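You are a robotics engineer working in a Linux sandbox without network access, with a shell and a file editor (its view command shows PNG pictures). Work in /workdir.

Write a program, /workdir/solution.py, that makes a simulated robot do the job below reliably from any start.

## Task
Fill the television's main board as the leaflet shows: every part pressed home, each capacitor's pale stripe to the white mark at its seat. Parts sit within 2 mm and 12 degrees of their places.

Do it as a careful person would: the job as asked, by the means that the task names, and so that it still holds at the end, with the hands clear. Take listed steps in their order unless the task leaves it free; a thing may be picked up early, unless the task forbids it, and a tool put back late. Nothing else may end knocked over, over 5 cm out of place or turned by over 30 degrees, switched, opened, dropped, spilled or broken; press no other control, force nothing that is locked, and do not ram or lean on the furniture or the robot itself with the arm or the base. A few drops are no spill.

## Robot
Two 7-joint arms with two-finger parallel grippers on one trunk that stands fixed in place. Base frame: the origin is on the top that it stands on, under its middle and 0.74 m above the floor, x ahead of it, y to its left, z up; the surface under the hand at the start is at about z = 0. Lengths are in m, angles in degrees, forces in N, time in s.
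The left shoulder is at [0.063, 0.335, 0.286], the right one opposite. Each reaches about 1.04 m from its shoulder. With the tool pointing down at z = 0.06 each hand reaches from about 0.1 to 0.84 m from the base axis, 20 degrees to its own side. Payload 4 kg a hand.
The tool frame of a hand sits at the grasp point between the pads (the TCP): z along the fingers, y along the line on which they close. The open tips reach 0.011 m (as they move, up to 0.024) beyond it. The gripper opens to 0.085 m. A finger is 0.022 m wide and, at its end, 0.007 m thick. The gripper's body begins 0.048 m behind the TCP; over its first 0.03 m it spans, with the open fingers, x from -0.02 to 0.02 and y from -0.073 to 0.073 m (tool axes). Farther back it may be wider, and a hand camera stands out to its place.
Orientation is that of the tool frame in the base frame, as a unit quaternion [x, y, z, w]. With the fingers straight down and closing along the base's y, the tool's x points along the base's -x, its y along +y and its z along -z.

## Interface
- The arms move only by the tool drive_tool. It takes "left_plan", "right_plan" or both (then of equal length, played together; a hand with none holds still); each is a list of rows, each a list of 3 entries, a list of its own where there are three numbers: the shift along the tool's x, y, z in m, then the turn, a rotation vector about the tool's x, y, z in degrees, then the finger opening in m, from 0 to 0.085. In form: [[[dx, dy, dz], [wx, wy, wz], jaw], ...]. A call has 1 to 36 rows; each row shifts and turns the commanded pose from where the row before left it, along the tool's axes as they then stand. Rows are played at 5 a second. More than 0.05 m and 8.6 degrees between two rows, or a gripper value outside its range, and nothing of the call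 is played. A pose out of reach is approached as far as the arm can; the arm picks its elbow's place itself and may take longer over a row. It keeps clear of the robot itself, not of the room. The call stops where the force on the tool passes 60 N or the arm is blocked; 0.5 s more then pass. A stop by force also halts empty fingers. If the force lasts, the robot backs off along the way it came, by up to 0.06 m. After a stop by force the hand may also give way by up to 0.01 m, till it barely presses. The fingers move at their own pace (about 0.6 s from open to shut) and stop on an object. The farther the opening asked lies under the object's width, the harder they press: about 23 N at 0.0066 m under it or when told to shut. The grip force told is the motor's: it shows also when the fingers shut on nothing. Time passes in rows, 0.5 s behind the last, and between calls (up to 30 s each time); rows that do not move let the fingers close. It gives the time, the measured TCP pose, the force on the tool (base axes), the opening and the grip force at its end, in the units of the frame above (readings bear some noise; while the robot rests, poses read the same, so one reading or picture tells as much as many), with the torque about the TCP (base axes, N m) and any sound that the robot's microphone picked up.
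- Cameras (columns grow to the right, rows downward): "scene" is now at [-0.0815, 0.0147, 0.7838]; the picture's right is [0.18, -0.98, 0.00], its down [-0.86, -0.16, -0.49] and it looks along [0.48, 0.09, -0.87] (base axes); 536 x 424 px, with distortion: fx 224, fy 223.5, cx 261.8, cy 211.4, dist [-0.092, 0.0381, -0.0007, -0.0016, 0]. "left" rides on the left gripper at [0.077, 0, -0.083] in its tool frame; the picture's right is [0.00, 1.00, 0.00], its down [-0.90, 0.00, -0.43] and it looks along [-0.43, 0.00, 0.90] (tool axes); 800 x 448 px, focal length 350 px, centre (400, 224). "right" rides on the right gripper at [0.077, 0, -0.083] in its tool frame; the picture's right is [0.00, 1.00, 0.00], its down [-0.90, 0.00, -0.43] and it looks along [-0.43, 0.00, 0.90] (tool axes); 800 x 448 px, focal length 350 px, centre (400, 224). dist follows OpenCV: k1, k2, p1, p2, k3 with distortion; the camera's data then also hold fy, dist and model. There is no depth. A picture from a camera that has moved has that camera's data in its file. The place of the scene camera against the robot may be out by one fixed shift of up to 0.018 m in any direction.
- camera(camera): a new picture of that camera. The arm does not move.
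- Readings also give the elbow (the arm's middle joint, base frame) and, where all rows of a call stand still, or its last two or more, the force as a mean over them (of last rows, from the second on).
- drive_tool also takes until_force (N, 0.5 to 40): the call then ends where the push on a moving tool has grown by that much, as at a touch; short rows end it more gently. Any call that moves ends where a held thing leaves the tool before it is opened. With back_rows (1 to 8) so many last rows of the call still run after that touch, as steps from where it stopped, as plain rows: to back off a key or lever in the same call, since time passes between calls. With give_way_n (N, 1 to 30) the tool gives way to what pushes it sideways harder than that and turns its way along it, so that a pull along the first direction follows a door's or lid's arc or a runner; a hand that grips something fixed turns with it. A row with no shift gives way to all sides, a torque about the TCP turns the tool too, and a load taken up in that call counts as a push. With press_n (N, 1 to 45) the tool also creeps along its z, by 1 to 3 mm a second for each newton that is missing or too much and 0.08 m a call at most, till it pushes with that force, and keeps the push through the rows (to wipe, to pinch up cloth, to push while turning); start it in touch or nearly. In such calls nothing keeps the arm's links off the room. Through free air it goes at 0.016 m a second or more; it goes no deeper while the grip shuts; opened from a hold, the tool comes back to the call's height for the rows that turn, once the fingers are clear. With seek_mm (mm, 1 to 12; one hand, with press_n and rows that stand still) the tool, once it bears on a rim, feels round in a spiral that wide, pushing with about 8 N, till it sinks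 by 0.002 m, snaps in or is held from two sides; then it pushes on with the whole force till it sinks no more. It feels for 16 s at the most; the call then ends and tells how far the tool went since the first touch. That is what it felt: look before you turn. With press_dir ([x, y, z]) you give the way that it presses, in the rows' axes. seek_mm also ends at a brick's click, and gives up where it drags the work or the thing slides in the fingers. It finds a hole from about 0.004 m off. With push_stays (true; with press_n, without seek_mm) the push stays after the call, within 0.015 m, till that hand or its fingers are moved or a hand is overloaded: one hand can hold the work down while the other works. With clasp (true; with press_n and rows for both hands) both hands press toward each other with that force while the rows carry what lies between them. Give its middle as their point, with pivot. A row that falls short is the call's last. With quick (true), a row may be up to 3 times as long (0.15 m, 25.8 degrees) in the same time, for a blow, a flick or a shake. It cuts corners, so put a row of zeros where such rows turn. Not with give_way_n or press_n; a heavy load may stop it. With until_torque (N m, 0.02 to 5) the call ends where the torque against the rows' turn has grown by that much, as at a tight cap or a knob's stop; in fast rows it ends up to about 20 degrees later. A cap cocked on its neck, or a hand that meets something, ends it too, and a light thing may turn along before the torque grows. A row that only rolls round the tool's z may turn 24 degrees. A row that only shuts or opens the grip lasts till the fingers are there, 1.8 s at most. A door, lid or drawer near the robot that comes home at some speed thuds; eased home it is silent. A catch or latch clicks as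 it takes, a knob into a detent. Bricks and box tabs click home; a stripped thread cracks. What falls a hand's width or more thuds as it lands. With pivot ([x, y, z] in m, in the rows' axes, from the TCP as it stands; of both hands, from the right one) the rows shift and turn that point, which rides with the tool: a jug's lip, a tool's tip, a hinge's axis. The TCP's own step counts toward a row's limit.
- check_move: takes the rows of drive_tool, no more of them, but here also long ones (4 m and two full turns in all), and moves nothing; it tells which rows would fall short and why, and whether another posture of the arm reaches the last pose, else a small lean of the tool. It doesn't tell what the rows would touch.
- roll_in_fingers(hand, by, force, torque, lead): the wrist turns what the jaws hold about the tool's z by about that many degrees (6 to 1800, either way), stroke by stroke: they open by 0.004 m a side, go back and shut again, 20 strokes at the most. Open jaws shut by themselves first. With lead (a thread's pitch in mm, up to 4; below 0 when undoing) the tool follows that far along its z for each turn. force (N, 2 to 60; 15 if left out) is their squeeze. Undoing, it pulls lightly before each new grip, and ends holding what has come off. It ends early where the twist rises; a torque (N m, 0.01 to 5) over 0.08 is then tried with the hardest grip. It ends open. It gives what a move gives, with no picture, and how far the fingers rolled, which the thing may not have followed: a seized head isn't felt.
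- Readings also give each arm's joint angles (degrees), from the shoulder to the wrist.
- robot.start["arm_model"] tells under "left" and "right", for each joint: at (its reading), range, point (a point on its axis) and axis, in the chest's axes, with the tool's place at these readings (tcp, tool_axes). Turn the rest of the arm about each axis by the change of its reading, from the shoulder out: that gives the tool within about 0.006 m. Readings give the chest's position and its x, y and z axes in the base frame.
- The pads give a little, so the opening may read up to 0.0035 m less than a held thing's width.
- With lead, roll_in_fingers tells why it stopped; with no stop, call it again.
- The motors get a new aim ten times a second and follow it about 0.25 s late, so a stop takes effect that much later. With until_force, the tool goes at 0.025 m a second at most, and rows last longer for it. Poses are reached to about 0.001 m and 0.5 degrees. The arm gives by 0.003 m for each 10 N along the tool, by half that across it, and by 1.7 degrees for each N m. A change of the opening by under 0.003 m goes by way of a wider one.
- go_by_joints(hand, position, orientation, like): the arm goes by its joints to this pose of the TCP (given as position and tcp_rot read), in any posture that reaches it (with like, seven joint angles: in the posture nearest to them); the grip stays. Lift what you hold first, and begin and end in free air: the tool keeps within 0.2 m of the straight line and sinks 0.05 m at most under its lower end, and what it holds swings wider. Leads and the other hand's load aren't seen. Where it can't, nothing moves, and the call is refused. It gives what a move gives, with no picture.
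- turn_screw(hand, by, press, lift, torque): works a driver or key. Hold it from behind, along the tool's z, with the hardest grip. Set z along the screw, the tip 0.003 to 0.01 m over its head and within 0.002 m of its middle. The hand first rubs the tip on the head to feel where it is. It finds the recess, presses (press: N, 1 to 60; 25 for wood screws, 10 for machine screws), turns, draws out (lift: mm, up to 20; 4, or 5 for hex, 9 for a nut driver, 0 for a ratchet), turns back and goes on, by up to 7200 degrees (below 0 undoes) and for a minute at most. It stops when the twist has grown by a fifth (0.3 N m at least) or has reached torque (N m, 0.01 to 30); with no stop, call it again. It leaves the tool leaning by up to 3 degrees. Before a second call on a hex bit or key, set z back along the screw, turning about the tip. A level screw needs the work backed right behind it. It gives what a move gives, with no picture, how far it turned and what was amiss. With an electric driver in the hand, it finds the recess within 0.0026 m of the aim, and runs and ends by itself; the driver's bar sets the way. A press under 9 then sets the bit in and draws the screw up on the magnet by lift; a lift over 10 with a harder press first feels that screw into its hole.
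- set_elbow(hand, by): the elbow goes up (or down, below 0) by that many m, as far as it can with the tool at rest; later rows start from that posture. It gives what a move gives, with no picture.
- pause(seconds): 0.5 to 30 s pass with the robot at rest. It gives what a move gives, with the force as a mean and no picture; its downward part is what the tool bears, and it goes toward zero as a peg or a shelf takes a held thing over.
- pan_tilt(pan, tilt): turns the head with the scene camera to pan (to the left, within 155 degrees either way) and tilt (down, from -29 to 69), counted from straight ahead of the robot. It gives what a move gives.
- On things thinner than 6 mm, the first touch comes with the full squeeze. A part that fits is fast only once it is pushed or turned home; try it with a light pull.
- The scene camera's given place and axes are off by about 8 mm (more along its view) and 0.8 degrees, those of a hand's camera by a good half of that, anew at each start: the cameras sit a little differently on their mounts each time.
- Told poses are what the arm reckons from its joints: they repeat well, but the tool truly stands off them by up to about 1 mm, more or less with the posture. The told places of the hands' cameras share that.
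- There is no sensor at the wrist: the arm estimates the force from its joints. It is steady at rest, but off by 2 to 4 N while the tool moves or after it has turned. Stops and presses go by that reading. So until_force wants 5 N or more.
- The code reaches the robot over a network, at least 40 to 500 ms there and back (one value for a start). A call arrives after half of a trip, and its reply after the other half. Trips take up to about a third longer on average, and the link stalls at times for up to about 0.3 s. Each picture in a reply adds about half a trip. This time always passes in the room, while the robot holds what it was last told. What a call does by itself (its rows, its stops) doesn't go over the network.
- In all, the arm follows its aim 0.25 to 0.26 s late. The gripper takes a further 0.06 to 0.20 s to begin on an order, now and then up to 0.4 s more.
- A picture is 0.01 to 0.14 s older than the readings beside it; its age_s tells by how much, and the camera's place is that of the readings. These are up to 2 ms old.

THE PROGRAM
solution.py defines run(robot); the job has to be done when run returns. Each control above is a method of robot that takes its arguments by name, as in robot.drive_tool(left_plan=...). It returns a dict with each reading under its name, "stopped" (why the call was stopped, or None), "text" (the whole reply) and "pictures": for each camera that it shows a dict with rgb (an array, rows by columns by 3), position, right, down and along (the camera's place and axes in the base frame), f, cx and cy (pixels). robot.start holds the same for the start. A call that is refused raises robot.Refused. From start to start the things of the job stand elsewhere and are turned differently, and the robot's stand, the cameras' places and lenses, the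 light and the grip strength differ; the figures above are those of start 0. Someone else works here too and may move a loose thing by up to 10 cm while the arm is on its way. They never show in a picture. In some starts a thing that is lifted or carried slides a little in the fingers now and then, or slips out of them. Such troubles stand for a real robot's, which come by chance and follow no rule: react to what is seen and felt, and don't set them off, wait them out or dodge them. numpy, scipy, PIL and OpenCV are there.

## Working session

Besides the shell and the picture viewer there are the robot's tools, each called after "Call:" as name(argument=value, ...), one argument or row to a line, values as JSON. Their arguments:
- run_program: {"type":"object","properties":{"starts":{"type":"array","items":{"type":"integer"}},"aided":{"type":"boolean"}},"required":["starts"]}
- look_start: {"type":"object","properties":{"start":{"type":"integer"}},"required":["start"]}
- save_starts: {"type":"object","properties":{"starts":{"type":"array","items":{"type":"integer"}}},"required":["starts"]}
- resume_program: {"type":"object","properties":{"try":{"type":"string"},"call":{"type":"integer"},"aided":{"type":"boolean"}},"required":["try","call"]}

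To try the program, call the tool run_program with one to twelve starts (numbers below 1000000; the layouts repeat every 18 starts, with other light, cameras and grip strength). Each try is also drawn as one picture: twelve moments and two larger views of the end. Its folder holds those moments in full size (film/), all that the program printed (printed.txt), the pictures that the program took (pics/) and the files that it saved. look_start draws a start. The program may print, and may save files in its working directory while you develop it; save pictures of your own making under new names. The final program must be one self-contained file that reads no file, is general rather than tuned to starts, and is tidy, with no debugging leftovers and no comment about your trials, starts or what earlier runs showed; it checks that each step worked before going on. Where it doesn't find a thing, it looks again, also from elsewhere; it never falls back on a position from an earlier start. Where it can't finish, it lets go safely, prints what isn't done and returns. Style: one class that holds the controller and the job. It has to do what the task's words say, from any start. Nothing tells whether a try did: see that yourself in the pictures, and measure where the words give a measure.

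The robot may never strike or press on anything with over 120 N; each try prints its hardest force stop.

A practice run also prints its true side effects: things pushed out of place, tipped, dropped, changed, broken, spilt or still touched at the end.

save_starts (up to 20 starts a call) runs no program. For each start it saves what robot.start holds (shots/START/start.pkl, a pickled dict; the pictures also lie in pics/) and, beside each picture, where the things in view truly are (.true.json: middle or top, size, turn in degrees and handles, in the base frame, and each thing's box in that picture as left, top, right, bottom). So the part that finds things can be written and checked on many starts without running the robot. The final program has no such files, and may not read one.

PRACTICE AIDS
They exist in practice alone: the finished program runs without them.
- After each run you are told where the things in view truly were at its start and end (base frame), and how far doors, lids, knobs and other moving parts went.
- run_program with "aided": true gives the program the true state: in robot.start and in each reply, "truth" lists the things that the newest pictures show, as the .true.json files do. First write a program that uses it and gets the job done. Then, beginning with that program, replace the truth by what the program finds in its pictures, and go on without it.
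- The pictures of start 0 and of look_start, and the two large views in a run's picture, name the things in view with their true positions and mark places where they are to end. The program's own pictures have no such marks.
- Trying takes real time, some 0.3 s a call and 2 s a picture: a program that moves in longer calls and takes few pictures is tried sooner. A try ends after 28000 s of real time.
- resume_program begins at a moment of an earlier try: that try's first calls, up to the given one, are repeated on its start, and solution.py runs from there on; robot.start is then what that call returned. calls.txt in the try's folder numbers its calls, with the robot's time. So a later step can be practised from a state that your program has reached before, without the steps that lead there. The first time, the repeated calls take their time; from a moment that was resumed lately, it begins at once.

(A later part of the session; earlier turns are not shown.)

View /workdir/tmp/scenes0.png

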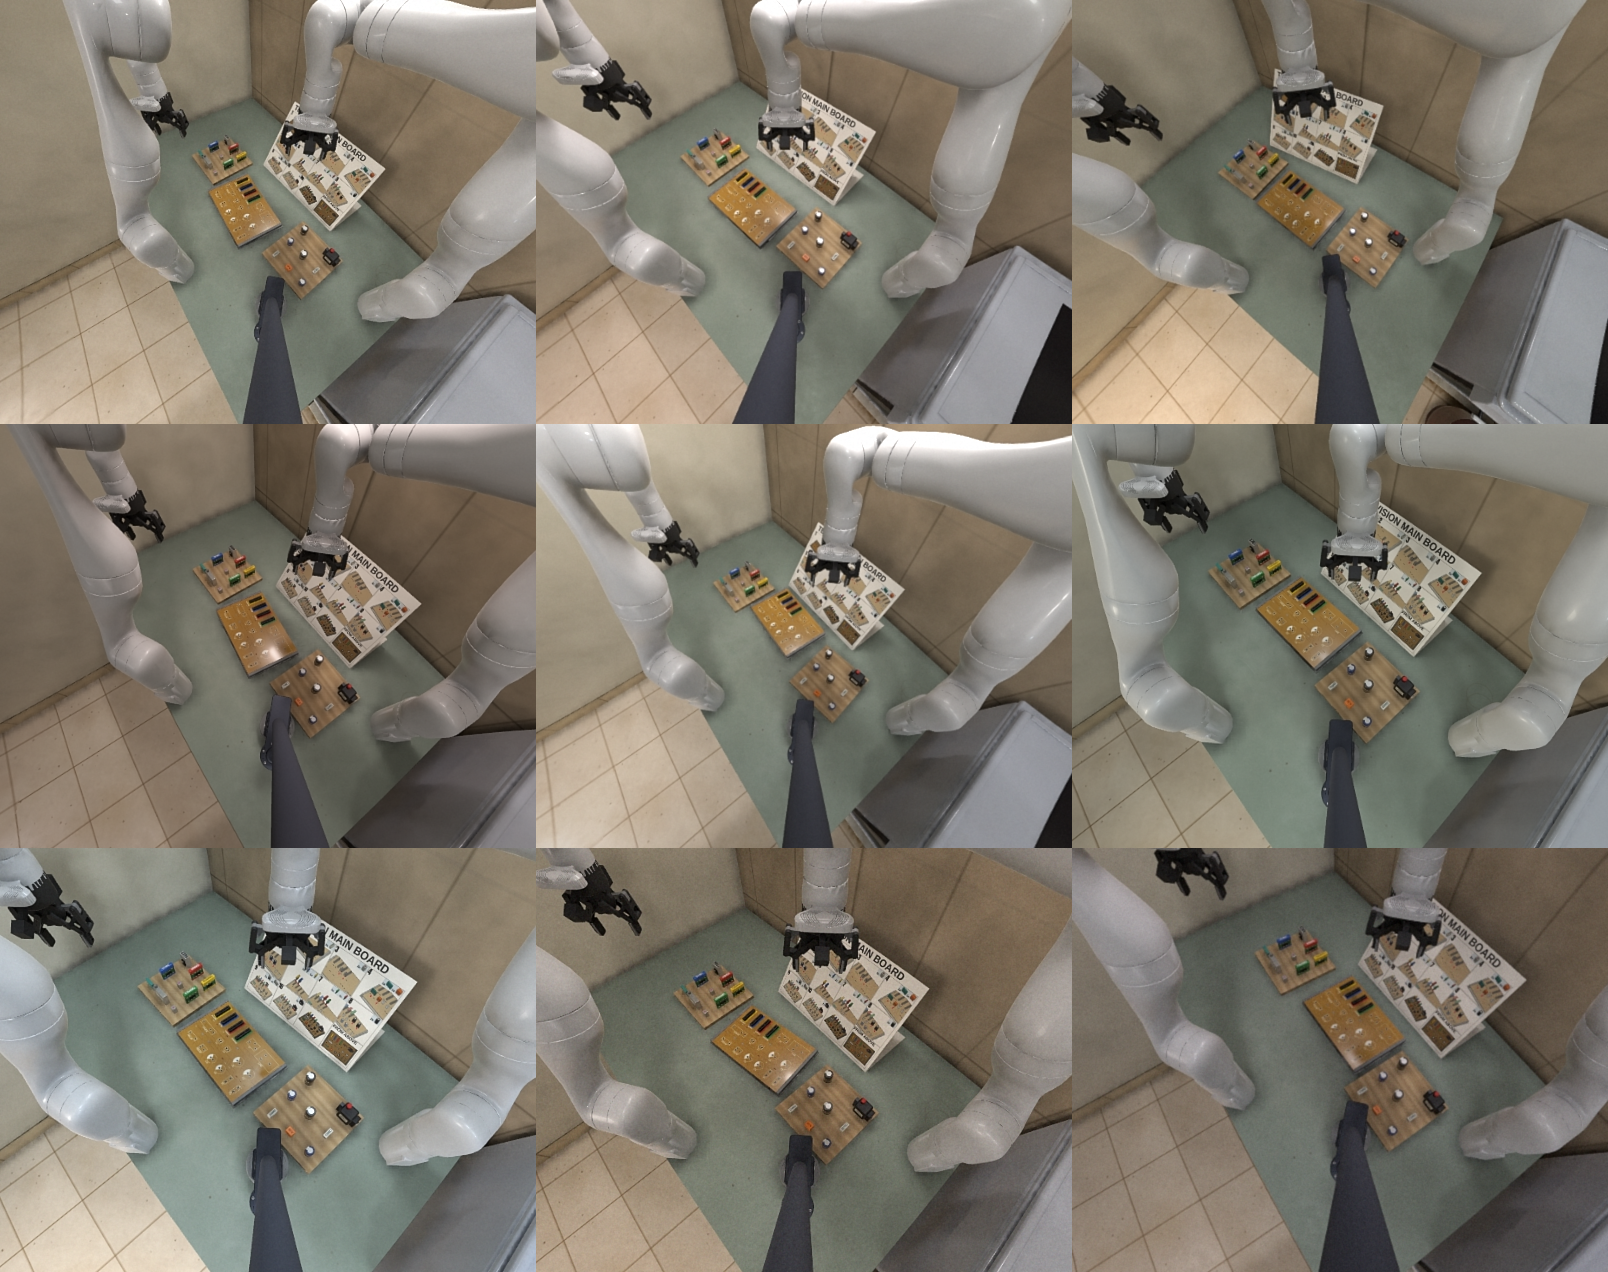

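```bash
cd /workdir; python3 -c "
import json,pickle,numpy as np
np.set_printoptions(precision=1,suppress=True,linewidth=200)
for s in range(18):
    t=json.load(open(f'shots/{s}/pics/000_scene.true.json'))['things']
    d=pickle.load(open(f'shots/{s}/start.pkl','rb'))
    g=lambda n:[x for x in t if x['name']==n][0]
    print(s,len(t),'board',g('main board')['centre'],g('main board')['yaw'],'tuner',g('tuner can')['centre'],g('tuner can')['yaw'],'relay',g('relay')['centre'],g('relay')['yaw'], [ (c,p['f']) for c,p in d['pictures'].items()])
    if s in(0,5,13):
      for x in t:
        ref=g('tuner can') if x['centre'][1]>0.16 else g('relay')
        a=np.radians(ref['yaw']);R=np.array([[np.cos(a),np.sin(a)],[-np.sin(a),np.cos(a)]])
        print('     ',x['name'],R@(np.array(x['centre'][:2])-ref['centre'][:2])*1000, x['yaw']-ref['yaw'],end=';')
      print()
names=set()
import glob
for f in glob.glob('shots/*/pics/*.true.json'):
    names|={x['name'] for x in json.load(open(f))['things']}
print(names)
"
```

```text
0 16 board [0.344, 0.172, 0.015] -140.0 tuner [0.529, 0.376, 0.035] -133.0 relay [0.133, -0.038, 0.021] -130.0 [('scene', 224.0), ('right', 350.4), ('left', 350.4)]
      main board [275.4   3.8] -7.0;      fuse carrier [-65.3   0. ] 0.0;      fuse carrier [67. 68.] 0.0;      coil can [65.8 -0.2] 0.0;      coil can [ 0.2 67.2] 0.0;      relay [0. 0.] 0.0;      delay line [-65.8   0.2] 0.0;      short capacitor [-65.   68.2] 0.0;      short capacitor [66.7 -0.2] 0.0;      yellow signal card [ 67.  134.9] 0.0;      blue signal card [-66.3  68.1] 0.0;      red signal card [  0.5 135.8] 0.0;      green signal card [66. 67.] 0.0;      tall capacitor [ 0.3 68.1] 0.0;      tall capacitor [-64.7 136.3] 0.0;      tuner can [0. 0.] 0.0;
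1 16 board [0.34, 0.157, 0.015] -132.0 tuner [0.521, 0.384, 0.035] -135.0 relay [0.137, -0.04, 0.021] -133.0 [('scene', 243.1), ('right', 350.4), ('left', 350.4)]
2 16 board [0.292, 0.087, 0.015] -137.0 tuner [0.45, 0.313, 0.035] -135.0 relay [0.064, -0.083, 0.021] -137.0 [('scene', 230.6), ('right', 350.4), ('left', 350.4)]
3 16 board [0.309, 0.122, 0.015] -143.0 tuner [0.498, 0.333, 0.035] -135.0 relay [0.083, -0.054, 0.021] -135.0 [('scene', 246.5), ('right', 350.4), ('left', 350.4)]
4 16 board [0.409, 0.111, 0.015] -138.0 tuner [0.521, 0.384, 0.035] -135.0 relay [0.117, -0.039, 0.021] -127.0 [('scene', 219.9), ('right', 350.4), ('left', 350.4)]
5 16 board [0.391, 0.116, 0.015] -133.0 tuner [0.521, 0.384, 0.035] -135.0 relay [0.134, -0.021, 0.021] -135.0 [('scene', 290.9), ('right', 350.4), ('left', 350.4)]
      main board [-278.6   84.9] 2.0;      fuse carrier [-65.8   0.7] 0.0;      fuse carrier [66.5 67.9] 0.0;      coil can [66.5 -0. ] 0.0;      coil can [ 0.  67.9] 0.0;      relay [0. 0.] 0.0;      delay line [-66.5  -0. ] 0.0;      short capacitor [-65.8  68.6] 0.0;      short capacitor [65.8 -0.7] 0.0;      yellow signal card [ 65.8 136.5] 0.0;      blue signal card [-66.5  67.9] 0.0;      red signal card [  0.  135.8] 0.0;      green signal card [65.8 68.6] 0.0;      tall capacitor [ 0.  67.9] 0.0;      tall capacitor [-64.3 136.5] 0.0;      tuner can [0. 0.] 0.0;
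6 16 board [0.317, 0.119, 0.015] -139.0 tuner [0.486, 0.349, 0.035] -135.0 relay [0.084, -0.054, 0.021] -136.0 [('scene', 296.3), ('right', 350.4), ('left', 350.4)]
7 16 board [0.364, 0.133, 0.015] -126.0 tuner [0.521, 0.384, 0.035] -135.0 relay [0.118, -0.019, 0.021] -135.0 [('scene', 281.2), ('right', 350.4), ('left', 350.4)]
8 16 board [0.346, 0.058, 0.015] -135.0 tuner [0.496, 0.346, 0.035] -137.0 relay [0.083, -0.054, 0.021] -135.0 [('scene', 289.4), ('right', 350.4), ('left', 350.4)]
9 16 board [0.325, 0.026, 0.015] -129.0 tuner [0.469, 0.302, 0.035] -142.0 relay [0.047, -0.09, 0.021] -135.0 [('scene', 258.3), ('right', 350.4), ('left', 350.4)]
10 16 board [0.303, 0.057, 0.015] -139.0 tuner [0.461, 0.303, 0.035] -139.0 relay [0.047, -0.09, 0.021] -135.0 [('scene', 240.7), ('right', 350.4), ('left', 350.4)]
11 16 board [0.309, 0.118, 0.015] -126.0 tuner [0.496, 0.335, 0.035] -135.0 relay [0.083, -0.054, 0.021] -135.0 [('scene', 301.0), ('right', 350.4), ('left', 350.4)]
12 16 board [0.392, 0.098, 0.015] -133.0 tuner [0.535, 0.367, 0.035] -138.0 relay [0.123, -0.024, 0.021] -135.0 [('scene', 291.2), ('right', 350.4), ('left', 350.4)]
13 16 board [0.316, 0.021, 0.015] -134.0 tuner [0.469, 0.293, 0.035] -137.0 relay [0.047, -0.09, 0.021] -135.0 [('scene', 219.3), ('right', 350.4), ('left', 350.4)]
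      main board [-268.7  111.7] 1.0;      fuse carrier [-66.5   0. ] 0.0;      fuse carrier [65.8 68.6] 0.0;      coil can [65.8  0.2] 0.0;      coil can [ 0.5 67.9] 0.0;      relay [0. 0.] 0.0;      delay line [-65.8  -0.2] 0.0;      short capacitor [-66.5  67.9] 0.0;      short capacitor [65.1  0. ] 0.0;      yellow signal card [-499.2  161.2] -2.0;      blue signal card [-66.1  68.4] 0.0;      red signal card [ -0.5 135.8] 0.0;      green signal card [66.3 68.1] 0.0;      tall capacitor [ 0.  67.9] 0.0;      tall capacitor [-66.5 135.8] 0.0;      tuner can [0. 0.] 0.0;
14 16 board [0.343, 0.168, 0.015] -139.0 tuner [0.531, 0.372, 0.035] -136.0 relay [0.123, -0.027, 0.021] -134.0 [('scene', 302.4), ('right', 350.4), ('left', 350.4)]
15 16 board [0.329, 0.101, 0.015] -137.0 tuner [0.491, 0.327, 0.035] -136.0 relay [0.091, -0.056, 0.021] -137.0 [('scene', 230.7), ('right', 350.4), ('left', 350.4)]
16 16 board [0.291, 0.077, 0.015] -130.0 tuner [0.452, 0.315, 0.035] -136.0 relay [0.047, -0.09, 0.021] -135.0 [('scene', 224.3), ('right', 350.4), ('left', 350.4)]
17 16 board [0.394, 0.092, 0.015] -136.0 tuner [0.515, 0.349, 0.035] -134.0 relay [0.113, -0.031, 0.021] -131.0 [('scene', 225.6), ('right', 350.4), ('left', 350.4)]
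{'blue signal card', 'yellow signal card', 'fuse carrier', 'tuner can', 'short capacitor', 'delay line', 'tall capacitor', 'red signal card', 'relay', 'coil can', 'green signal card', 'main board'}
```

Call:
look_start(
  start=8,
)

```text
t: 0.0
left_position: [0.4379, 0.4486, 0.3279]
left_tcp_rot: [0.0, 1.0, 0.0, 0.0]
left_contact_force: [0.0, 0.0, 0.0]
left_moment: [0.0, 0.0, 0.0]
left_width: 0.0851
left_grip_force: 0.2
left_joint angles: [13.3, 13.4, 39.7, 90.0, -8.6, 79.8, -152.9]
left_elbow: [0.16, 0.313, 0.694]
right_position: [0.3753, -0.0214, 0.3003]
right_tcp_rot: [-0.001, 1.0, -0.001, 0.0]
right_contact_force: [0.0, 0.0, 0.0]
right_moment: [0.0, 0.0, 0.0]
right_width: 0.0851
right_grip_force: 0.1
right_joint angles: [41.5, 19.0, -3.9, 84.7, 1.3, 76.4, 134.6]
right_elbow: [0.1661, -0.2438, 0.6839]
chest position: [0.0, -0.0, 0.2858]
chest axes: [[1.0, 0.0, 0.0], [0.0, 1.0, 0.0], [0.0, 0.0, 1.0]]
head pan, tilt: [11.7, 66.7]
pictures: runs/002_start8/pics/000_scene.png, runs/002_start8/pics/000_right.png, runs/002_start8/pics/000_left.png
```

```bash
cd /workdir; python3 -c "
import cv2,numpy as np
a=cv2.imread('runs/002_start8/pics/000_scene.png');a=cv2.resize(a,None,fx=2,fy=2,interpolation=cv2.INTER_CUBIC)
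b=np.vstack([cv2.imread('runs/002_start8/pics/000_right.png'),cv2.imread('runs/002_start8/pics/000_left.png')])
a=np.vstack([a,np.zeros((48,a.shape[1],3),np.uint8)])
cv2.imwrite('tmp/a.png',np.hstack([a,b]))
"
```

```text
(no output)
```

View /workdir/tmp/a.png

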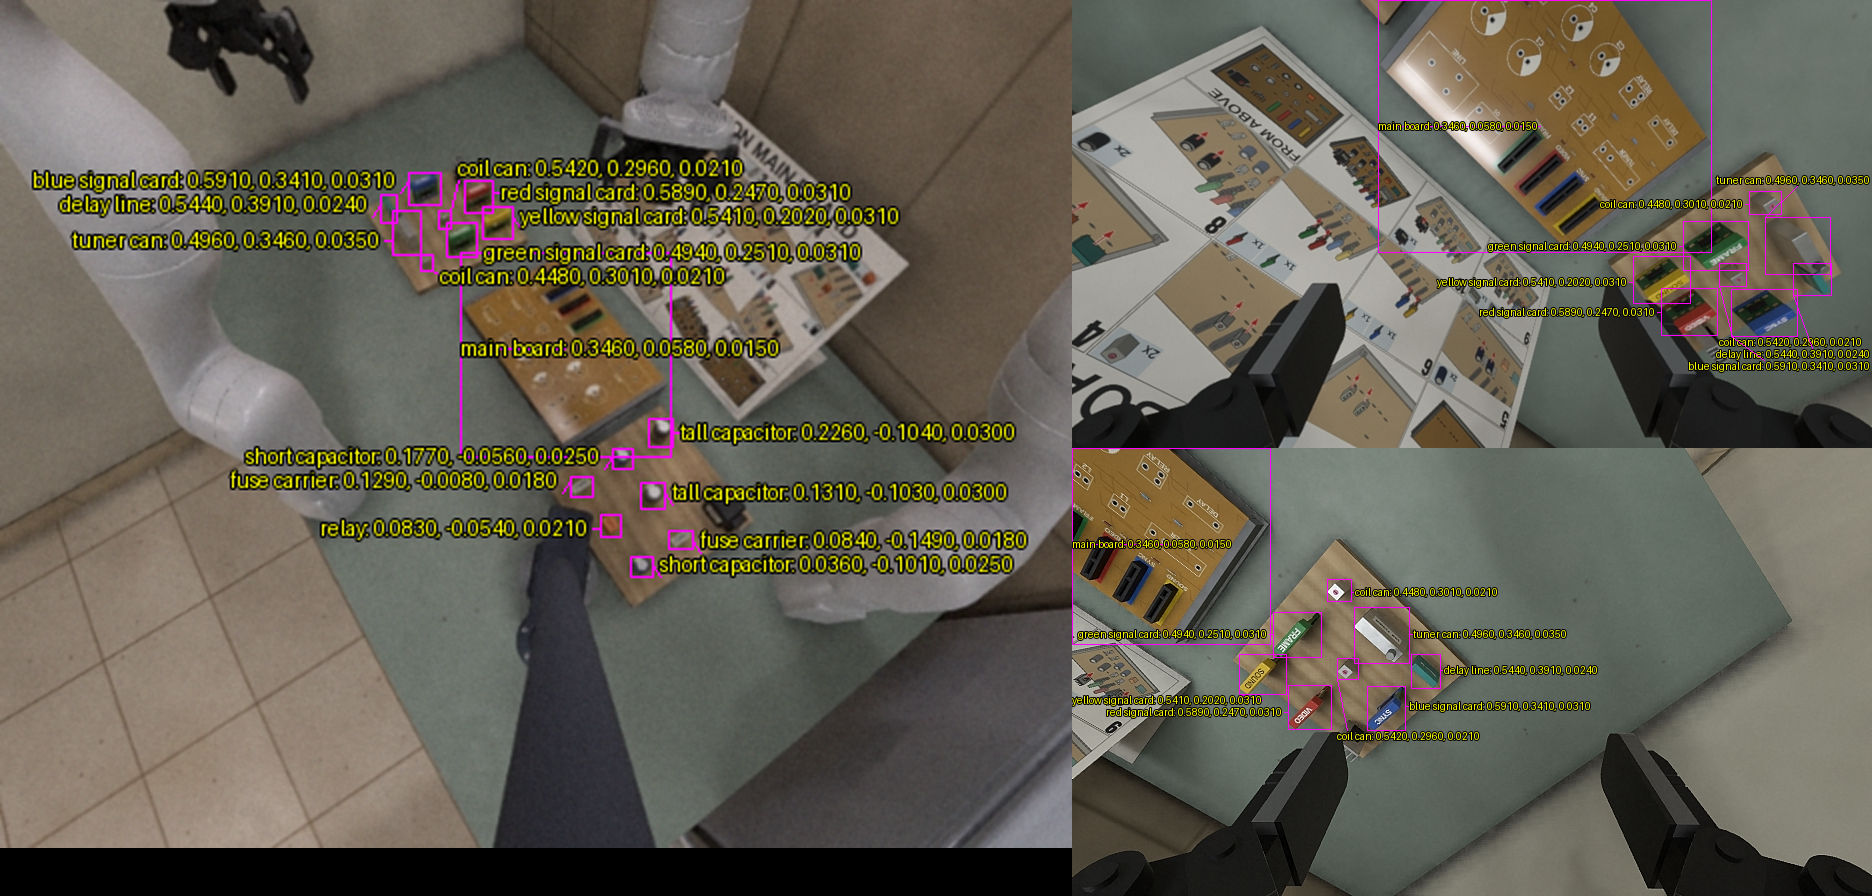

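```bash
cd /workdir; mkdir -p dev; cat > dev/base.py <<'EOF'
import numpy as np, cv2, time, pickle
from scipy.spatial.transform import Rotation as Rot
np.set_printoptions(precision=4, suppress=True, linewidth=200)

def down(yaw, pitch=0.0):
    return Rot.from_euler('z', yaw, degrees=True) * Rot.from_quat([0, 1, 0, 0]) * Rot.from_euler('y', -pitch, degrees=True)

class Dev:
    def __init__(s, robot):
        s.r = robot; s.last = robot.start; s.n = 0; s.shots = []
    def pose(s, h):
        return np.array(s.last[h + '_position']), Rot.from_quat(s.last[h + '_tcp_rot'])
    def rows(s, h, p, R, jaw, step=0.04, turn=8):
        p0, R0 = s.pose(h)
        w = (R0.inv() * R).as_rotvec(degrees=True)
        n = int(max(1, np.ceil(np.linalg.norm(p - p0) / step), np.ceil(np.linalg.norm(w) / turn)))
        out = []
        for i in range(n):
            Ri = R0 * Rot.from_rotvec(w * i / n, degrees=True)
            out.append([Ri.inv().apply((p - p0) / n).tolist(), (w / n).tolist(), jaw])
        return out
    def go(s, h, p, R, jaw=0.085, step=0.04, **kw):
        p = np.array(p, float)
        rows = s.rows(h, p, R, jaw, step)
        for i in range(0, len(rows), 36):
            t = time.time()
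            s.last = s.r.drive_tool(**{h + '_plan': rows[i:i + 36]}, **kw)
        q, Q = s.pose(h)
        print('go', h, p, 'err', (q - p) * 1000, (R.inv() * Q).as_rotvec(degrees=True), s.last['stopped'], s.last[h + '_joint angles'], 'F', s.last[h + '_contact_force'], 'pics', list(s.last.get('pictures', {})), 't', s.last['t'], 'real %.1f' % (time.time() - t))
        return s.last
    def look(s, h, target, dist, yaw, elev):
        """camera looks at target from dist; elev: angle of view below horizontal"""
        R = down(yaw, 64.5 - elev)
        along = R.apply([-0.43, 0, 0.903])
        p = np.array(target) - along * dist - R.apply([0.077, 0, -0.083])
        s.go(h, p, R)
        return s.snap(h)
    def snap(s, h):
        t = time.time()
        r = s.r.camera(camera=h)
        s.shots.append(r)
        print('snap', len(s.shots) - 1, h, 'real %.1f' % (time.time() - t))
        return r
    def save(s):
        pickle.dump(s.shots, open('shots.pkl', 'wb'))
EOF
cat dev/base.py > solution.py; cat >> solution.py <<'EOF'

def run(robot):
    d = Dev(robot)
    T = robot.start['truth']
    print(T)
    T = T['things'] if isinstance(T, dict) and 'things' in T else T
    B = np.array([0.346, 0.058, 0.03]); ex = np.array([-.7071, -.7071, 0]); ey = np.array([.7071, -.7071, 0])
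    r = d.look('right', B, 0.30, -45, 64.5)
    print(d.last['text']); print(d.last.keys()); print(r['text']); print(r.keys())
    d.look('right', B, 0.25, -45, 90)
    L = B + ey * 0.22 + [0, 0, 0.08]
    d.look('right', L, 0.36, -45, 45)
    d.look('right', L + ex * 0.1, 0.30, -45, 45)
    d.look('right', L - ex * 0.1, 0.30, -45, 45)
    d.look('right', B, 0.30, -45, 64.5)
    S = np.array([0.131, -0.103, 0.02])
    d.look('right', B + ex * 0.1, 0.33, -135, 64.5)
    r = d.look('right', S, 0.30, -135, 55)
    print(r.get('truth'))
    d.look('right', S, 0.28, -135, 64.5)
    d.snap('scene')
    S = np.array([0.542, 0.296, 0.02])
    d.look('left', S, 0.30, -45, 64.5)
    r = d.look('left', S, 0.24, -45, 64.5)
    print(r.get('truth'))
    d.look('left', S, 0.24, -135, 64.5)
    d.snap('scene')
    d.save()
EOF
```

```text
(no output)
```

Call:
run_program(
  starts=[8],
  aided=true,
)

```text
start 8: the program ran to its end; ended at 33 s after 26 calls; force stops 0; side effects: none; picture: runs/003_start8/film.png
truly, at the start (base frame, m): main board middle [0.346, 0.058, 0.015], turned -135.0 degrees; fuse carrier middle [0.129, -0.008, 0.018], turned -135.0 degrees; fuse carrier middle [0.084, -0.149, 0.018], turned -135.0 degrees; coil can middle [0.448, 0.301, 0.021], turned -137.0 degrees; coil can middle [0.542, 0.296, 0.021], turned -137.0 degrees; relay middle [0.083, -0.054, 0.021], turned -135.0 degrees; delay line middle [0.544, 0.391, 0.024], turned -137.0 degrees; short capacitor middle [0.177, -0.056, 0.025], turned -135.0 degrees; short capacitor middle [0.036, -0.101, 0.025], turned -135.0 degrees; yellow signal card middle [0.541, 0.202, 0.031], turned -137.0 degrees; blue signal card middle [0.591, 0.341, 0.031], turned -137.0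 degrees; red signal card middle [0.589, 0.247, 0.031], turned -137.0 degrees; green signal card middle [0.494, 0.251, 0.031], turned -137.0 degrees; tall capacitor middle [0.131, -0.103, 0.03], turned -135.0 degrees; tall capacitor middle [0.226, -0.104, 0.03], turned -135.0 degrees; tuner can middle [0.496, 0.346, 0.035], turned -137.0 degrees
truly, at the end (base frame, m): main board middle [0.346, 0.058, 0.015], turned -135.0 degrees; fuse carrier middle [0.129, -0.008, 0.018], turned -135.0 degrees; fuse carrier middle [0.084, -0.149, 0.018], turned -135.0 degrees; coil can middle [0.448, 0.301, 0.021], turned -137.0 degrees; coil can middle [0.542, 0.296, 0.021], turned -137.0 degrees; relay middle [0.083, -0.054, 0.021], turned -135.0 degrees; delay line middle [0.544, 0.391, 0.024], turned -137.0 degrees; short capacitor middle [0.177, -0.056, 0.025], turned -135.0 degrees; short capacitor middle [0.036, -0.101, 0.025], turned -135.0 degrees; yellow signal card middle [0.541, 0.202, 0.031], turned -137.0 degrees; blue signal card middle [0.591, 0.341, 0.031], turned -137.0 degrees; red signal card middle [0.589, 0.247, 0.031], turned -137.0 degrees; green signal card middle [0.494, 0.251, 0.031], turned -137.0 degrees; tall capacitor middle [0.131, -0.103, 0.03], turned -135.0 degrees; tall capacitor middle [0.226, -0.104, 0.03], turned -135.0 degrees; tuner can middle [0.496, 0.346, 0.035], turned -137.0 degrees
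[0.294, 0.192, 0.03], 'yaw': -135.0, 'tilt': 0, 'foot_top_z': [0.0, 0.03]}, {'name': 'fuse carrier', 'centre': [0.129, -0.008, 0.018], 'size': [0.011, 0.027, 0.023], 'yaw': -135.0, 'tilt': 0, 'foot_top_z': [0.007, 0.03]}, {'name': 'fuse carrier', 'centre': [0.084, -0.149, 0.018], 'size': [0.011, 0.027, 0.023], 'yaw': -135.0, 'tilt': 0, 'foot_top_z': [0.007, 0.03]}, {'name': 'coil can', 'centre': [0.448, 0.301, 0.021], 'size': [0.014, 0.014, 0.028], 'yaw': -137.0, 'tilt': 0, 'foot_top_z': [0.007, 0.035]}, {'name': 'coil can', 'centre': [0.542, 0.296, 0.021], 'size': [0.014, 0.014, 0.028], 'yaw': -137.0, 'tilt': 0, 'foot_top_z': [0.007, 0.035]}, {'name': 'relay', 'centre': [0.083, -0.054, 0.021], 'size': [0.021, 0.016, 0.028], 'yaw': -135.0, 'tilt': 0, 'foot_top_z': [0.007, 0.035]}, {'name': 'delay line', 'centre': [0.544, 0.391, 0.024], 'size': [0.037, 0.009, 0.034], 'yaw': -137.0, 'tilt': 0, 'foot_top_z': [0.007, 0.041]}, {'name': 'short capacitor', 'centre': [0.177, -0.056, 0.025], 'size': [0.022, 0.022, 0.036], 'yaw': -135.0, 'tilt': 0, 'foot_top_z': [0.007, 0.043]}, {'name': 'short capacitor', 'centre': [0.036, -0.101, 0.025], 'size': [0.022, 0.022, 0.036], 'yaw': -135.0, 'tilt': 0, 'foot_top_z': [0.007, 0.043]}, {'name': 'yellow signal card', 'centre': [0.541, 0.202, 0.031], 'size': [0.012, 0.048, 0.052], 'yaw': -137.0, 'tilt': 0, 'foot_top_z': [0.005, 0.057]}, {'name': 'blue signal card', 'centre': [0.591, 0.341, 0.031], 'size': [0.012, 0.048, 0.052], 'yaw': -137.0, 'tilt': 0, 'foot_top_z': [0.005, 0.057]}, {'name': 'red signal card', 'centre': [0.589, 0.247, 0.031], 'size': [0.012, 0.048, 0.052], 'yaw': -137.0, 'tilt': 0, 'foot_top_z': [0.005, 0.057]}, {'name': 'green signal card', 'centre': [0.494, 0.251, 0.031], 'size': [0.012, 0.048, 0.052], 'yaw': -137.0, 'tilt':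 0, 'foot_top_z': [0.005, 0.057]}, {'name': 'tall capacitor', 'centre': [0.131, -0.103, 0.03], 'size': [0.025, 0.025, 0.046], 'yaw': -135.0, 'tilt': 0, 'foot_top_z': [0.007, 0.053]}, {'name': 'tall capacitor', 'centre': [0.226, -0.104, 0.03], 'size': [0.025, 0.025, 0.046], 'yaw': -135.0, 'tilt': 0, 'foot_top_z': [0.007, 0.053]}, {'name': 'tuner can', 'centre': [0.496, 0.346, 0.035], 'size': [0.058, 0.016, 0.057], 'yaw': -137.0, 'tilt': 0, 'foot_top_z': [0.007, 0.064]}]
go left [0.5605 0.3145 0.1537] err [ 0.5738 -0.5262 -1.02  ] [ 0.0877 -0.2118  0.0776] None [2.1, 34.5, 0.8, 88.3, -0.6, 57.5, -46.1] F [-0.9, -1.6, 3.3] pics [] t 31.7 real 2.8
snap 12 left real 1.4
snap 13 scene real 1.1
```

```bash
cd /workdir/runs/003_start8; ls . pics; cut -c1-300 printed.txt; cat calls.txt | cut -c1-200 | head
```

```text
.:
calls.txt
film
film.png
pics
printed.txt
shots.pkl
solution.py

pics:
000_left.json
000_left.png
000_right.json
000_right.png
000_scene.json
000_scene.png
002_right.json
002_right.png
004_right.json
004_right.png
007_right.json
007_right.png
009_right.json
009_right.png
011_right.json
011_right.png
014_right.json
014_right.png
017_right.json
017_right.png
019_right.json
019_right.png
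021_right.json
021_right.png
022_scene.json
022_scene.png
024_left.json
024_left.png
026_left.json
026_left.png
029_left.json
029_left.png
030_scene.json
030_scene.png
[{'name': 'main board', 'centre': [0.346, 0.058, 0.015], 'size': [0.294, 0.192, 0.03], 'yaw': -135.0, 'tilt': 0, 'foot_top_z': [0.0, 0.03]}, {'name': 'fuse carrier', 'centre': [0.129, -0.008, 0.018], 'size': [0.011, 0.027, 0.023], 'yaw': -135.0, 'tilt': 0, 'foot_top_z': [0.007, 0.03]}, {'name': 'fus
go right [0.3092 0.0948 0.2179] err [ 0.4696 -0.0696  0.2   ] [-0.0877 -0.2117  0.0282] None [60.7, 29.0, 1.9, 84.6, -0.7, 66.3, 76.2] F [-2.7, 0.1, -1.6] pics [] t 1.9 real 1.9
snap 0 right real 1.3
t: 1.9
left_position: [0.4379, 0.4486, 0.3278]
left_tcp_rot: [0.0, 1.0, 0.0, 0.0]
left_contact_force: [-0.9, 0.3, 1.0]
left_moment: [-0.06, -0.04, -0.02]
left_width: 0.0851
left_grip_force: 0.2
left_joint angles: [13.3, 13.4, 39.7, 90.0, -8.6, 79.8, -152.9]
left_elbow: [0.16, 0.313, 0.694]
right_position: [0.3097, 0.0947, 0.2181]
right_tcp_rot: [0.383, 0.924, 0.0, 0.002]
right_contact_force: [-2.7, 0.1, -1.6]
right_moment: [-0.08, -0.26, 0.12]
right_width: 0.0851
right_grip_force: 0.2
right_joint angles: [60.7, 29.0, 1.9, 84.6, -0.7, 66.3, 76.2]
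right_elbow: [0.1649, -0.1541, 0.654]
right joints allow a turn about the tool's z of: [300.0, -150.0]
chest position: [0.0, -0.0, 0.2858]
chest axes: [[1.0, 0.0, 0.0], [0.0, 1.0, 0.0], [0.0, 0.0, 1.0]]
head pan, tilt: [11.7, 66.7]
dict_keys(['stopped', 'text', 't', 'left_position', 'left_tcp_rot', 'left_contact_force', 'left_moment', 'left_width', 'left_grip_force', 'left_joint angles', 'left_elbow', 'right_position', 'right_tcp_rot', 'right_contact_force', 'right_moment', 'right_width', 'right_grip_force', 'right_joint angle
taken
dict_keys(['stopped', 'text', 'taken', 'truth', 'pictures'])
go right [0.37  0.034 0.172] err [-1.0897  1.3897 -0.3746] [ 0.0443  0.5037 -0.1209] None [29.2, 34.0, -6.6, 92.5, -25.2, 61.0, 114.0] F [-1.5, 2.0, -1.6] pics [] t 4.2 real 1.7
snap 1 right real 1.3
go right [0.3926 0.0114 0.3122] err [ 0.7353 -0.9353  0.6755] [-0.1749  0.0257  0.2519] None [61.3, 25.1, 5.8, 76.3, 16.8, 82.7, 76.0] F [-1.7, 0.9, -2.7] pics [] t 6.9 real 2.0
snap 2 right real 1.5
go right [ 0.3518 -0.0893  0.2698] err [-0.3401 -0.9399  0.2356] [ 0.2677 -0.0503  0.0685] None [60.6, 13.4, 7.2, 101.8, 18.9, 69.3, 73.9] F [-2.7, 0.9, -1.7] pics [] t 9.1 real 1.6
snap 3 right real 1.1
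go right [0.4933 0.0522 0.2698] err [-0.2601  0.8401 -0.2644] [ 0.2855 -0.1947 -0.1939] None [55.6, 40.1, 8.6, 58.6, 14.2, 83.4, 84.4] F [-2.0, 1.5, -3.0] pics [] t 11.8 real 2.0
snap 4 right real 1.0
go right [0.3092 0.0948 0.2179] err [-1.5304  0.9304 -0.4   ] [-0.2993 -0.124  -0.2273] None [60.1, 29.0, 0.5, 84.8, 0.0, 66.0, 75.5] F [-3.4, 2.9, -1.1] pics [] t 14.3 real 1.9
snap 5 right real 1.4
go right [0.3212 0.0332 0.245 ] err [ 0.8188 -0.0812  0.31  ] [ 0.2555 -0.0182  0.2273] None [68.7, 22.4, 21.4, 91.3, -9.0, 67.9, -0.7] F [-2.3, 1.5, -1.9] pics [] t 18.2 real 3.3
snap 6 right real 2.4
go right [ 0.1892 -0.0448  0.1967] err [-0.2944 -1.1944 -0.0406] [0.0113 0.1901 0.0512] None [76.3, 15.0, 17.0, 112.7, -7.5, 62.2, -10.6] F [-2.9, 2.8, -1.8] pics [] t 20.6 real 1.9
snap 7 right real 1.9
[{'name': 'main board', 'centre': [0.346, 0.058, 0.015], 'size': [0.294, 0.192, 0.03], 'yaw': -135.0, 'tilt': 0, 'foot_top_z': [0.0, 0.03]}, {'name': 'fuse carrier', 'centre': [0.129, -0.008, 0.018], 'size': [0.011, 0.027, 0.023], 'yaw': -135.0, 'tilt': 0, 'foot_top_z': [0.007, 0.03]}, {'name': 'fus
go right [ 0.1617 -0.0723  0.1898] err [ 0.6116  0.3116 -0.04  ] [ 0.0439 -0.1059 -0.178 ] None [82.0, 5.2, 15.1, 125.8, -1.8, 49.3, -20.6] F [-4.4, 2.8, -2.9] pics [] t 22.5 real 1.3
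snap 8 right real 1.4
snap 9 scene real 1.4
go left [0.5052 0.3328 0.2079] err [ 0.3696 -0.1696 -0.3   ] [-0.0182  0.2556  0.2838] None [17.2, 25.0, 25.2, 95.6, -11.4, 62.1, -123.3] F [1.0, 1.9, 1.3] pics [] t 25.9 real 2.3
snap 10 left real 1.4
go left [0.5235 0.3145 0.1537] err [0.0262 0.0738 0.88  ] [-0.1936 -0.1679 -0.3332] None [17.7, 30.9, 23.8, 97.3, -14.6, 54.7, -123.8] F [0.3, 0.6, 2.3] pics [] t 27.8 real 1.2
snap 11 left real 1.1
[{'name': 'main board', 'centre': [0.346, 0.058, 0.015], 'size': [0.294, 0.192, 0.03], 'yaw': -135.0, 'tilt': 0, 'foot_top_z': [0.0, 0.03]}, {'name': 'fuse carrier', 'centre': [0.129, -0.008, 0.018], 'size': [0.011, 0.027, 0.023], 'yaw': -135.0, 'tilt': 0, 'foot_top_z': [0.007, 0.03]}, {'name': 'fus
go left [0.5605 0.3145 0.1537] err [ 0.5738 -0.5262 -1.02  ] [ 0.0877 -0.2118  0.0776] None [2.1, 34.5, 0.8, 88.3, -0.6, 57.5, -46.1] F [-0.9, -1.6, 3.3] pics [] t 31.7 real 2.8
snap 12 left real 1.4
snap 13 scene real 1.1
1 1.9 s drive_tool
2 2.3 s camera
3 4.2 s drive_tool
4 4.6 s camera
5 6.9 s drive_tool
6 7.3 s camera
7 9.1 s drive_tool
8 9.5 s camera
9 11.8 s drive_tool
10 12.2 s camera
```

```bash
cd /workdir; cat > dev/mont.py <<'EOF'
import sys,cv2,numpy as np
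out,cols,scale=sys.argv[1],int(sys.argv[2]),float(sys.argv[3])
ims=[cv2.imread(f) for f in sys.argv[4:]]
H=max(i.shape[0] for i in ims);W=max(i.shape[1] for i in ims)
ims=[cv2.copyMakeBorder(i,0,H-i.shape[0],0,W-i.shape[1],cv2.BORDER_CONSTANT) for i in ims]
ims=[cv2.resize(i,None,fx=scale,fy=scale,interpolation=cv2.INTER_CUBIC if scale>1 else cv2.INTER_AREA) for i in ims]
for i,f in zip(ims,sys.argv[4:]): cv2.putText(i,f.split('/')[-1][:-4],(3,12),0,0.4,(255,0,255),1)
while len(ims)%cols: ims.append(ims[0]*0)
cv2.imwrite(out,np.vstack([np.hstack(ims[i:i+cols]) for i in range(0,len(ims),cols)]))
EOF
P=runs/003_start8/pics; python3 dev/mont.py tmp/a.png 1 1.6 $P/007_right.png $P/009_right.png $P/011_right.png;  python3 dev/mont.py tmp/b.png 2 1.2 $P/002_right.png $P/004_right.png $P/019_right.png $P/021_right.png $P/026_left.png $P/029_left.png
```

```text
(no output)
```

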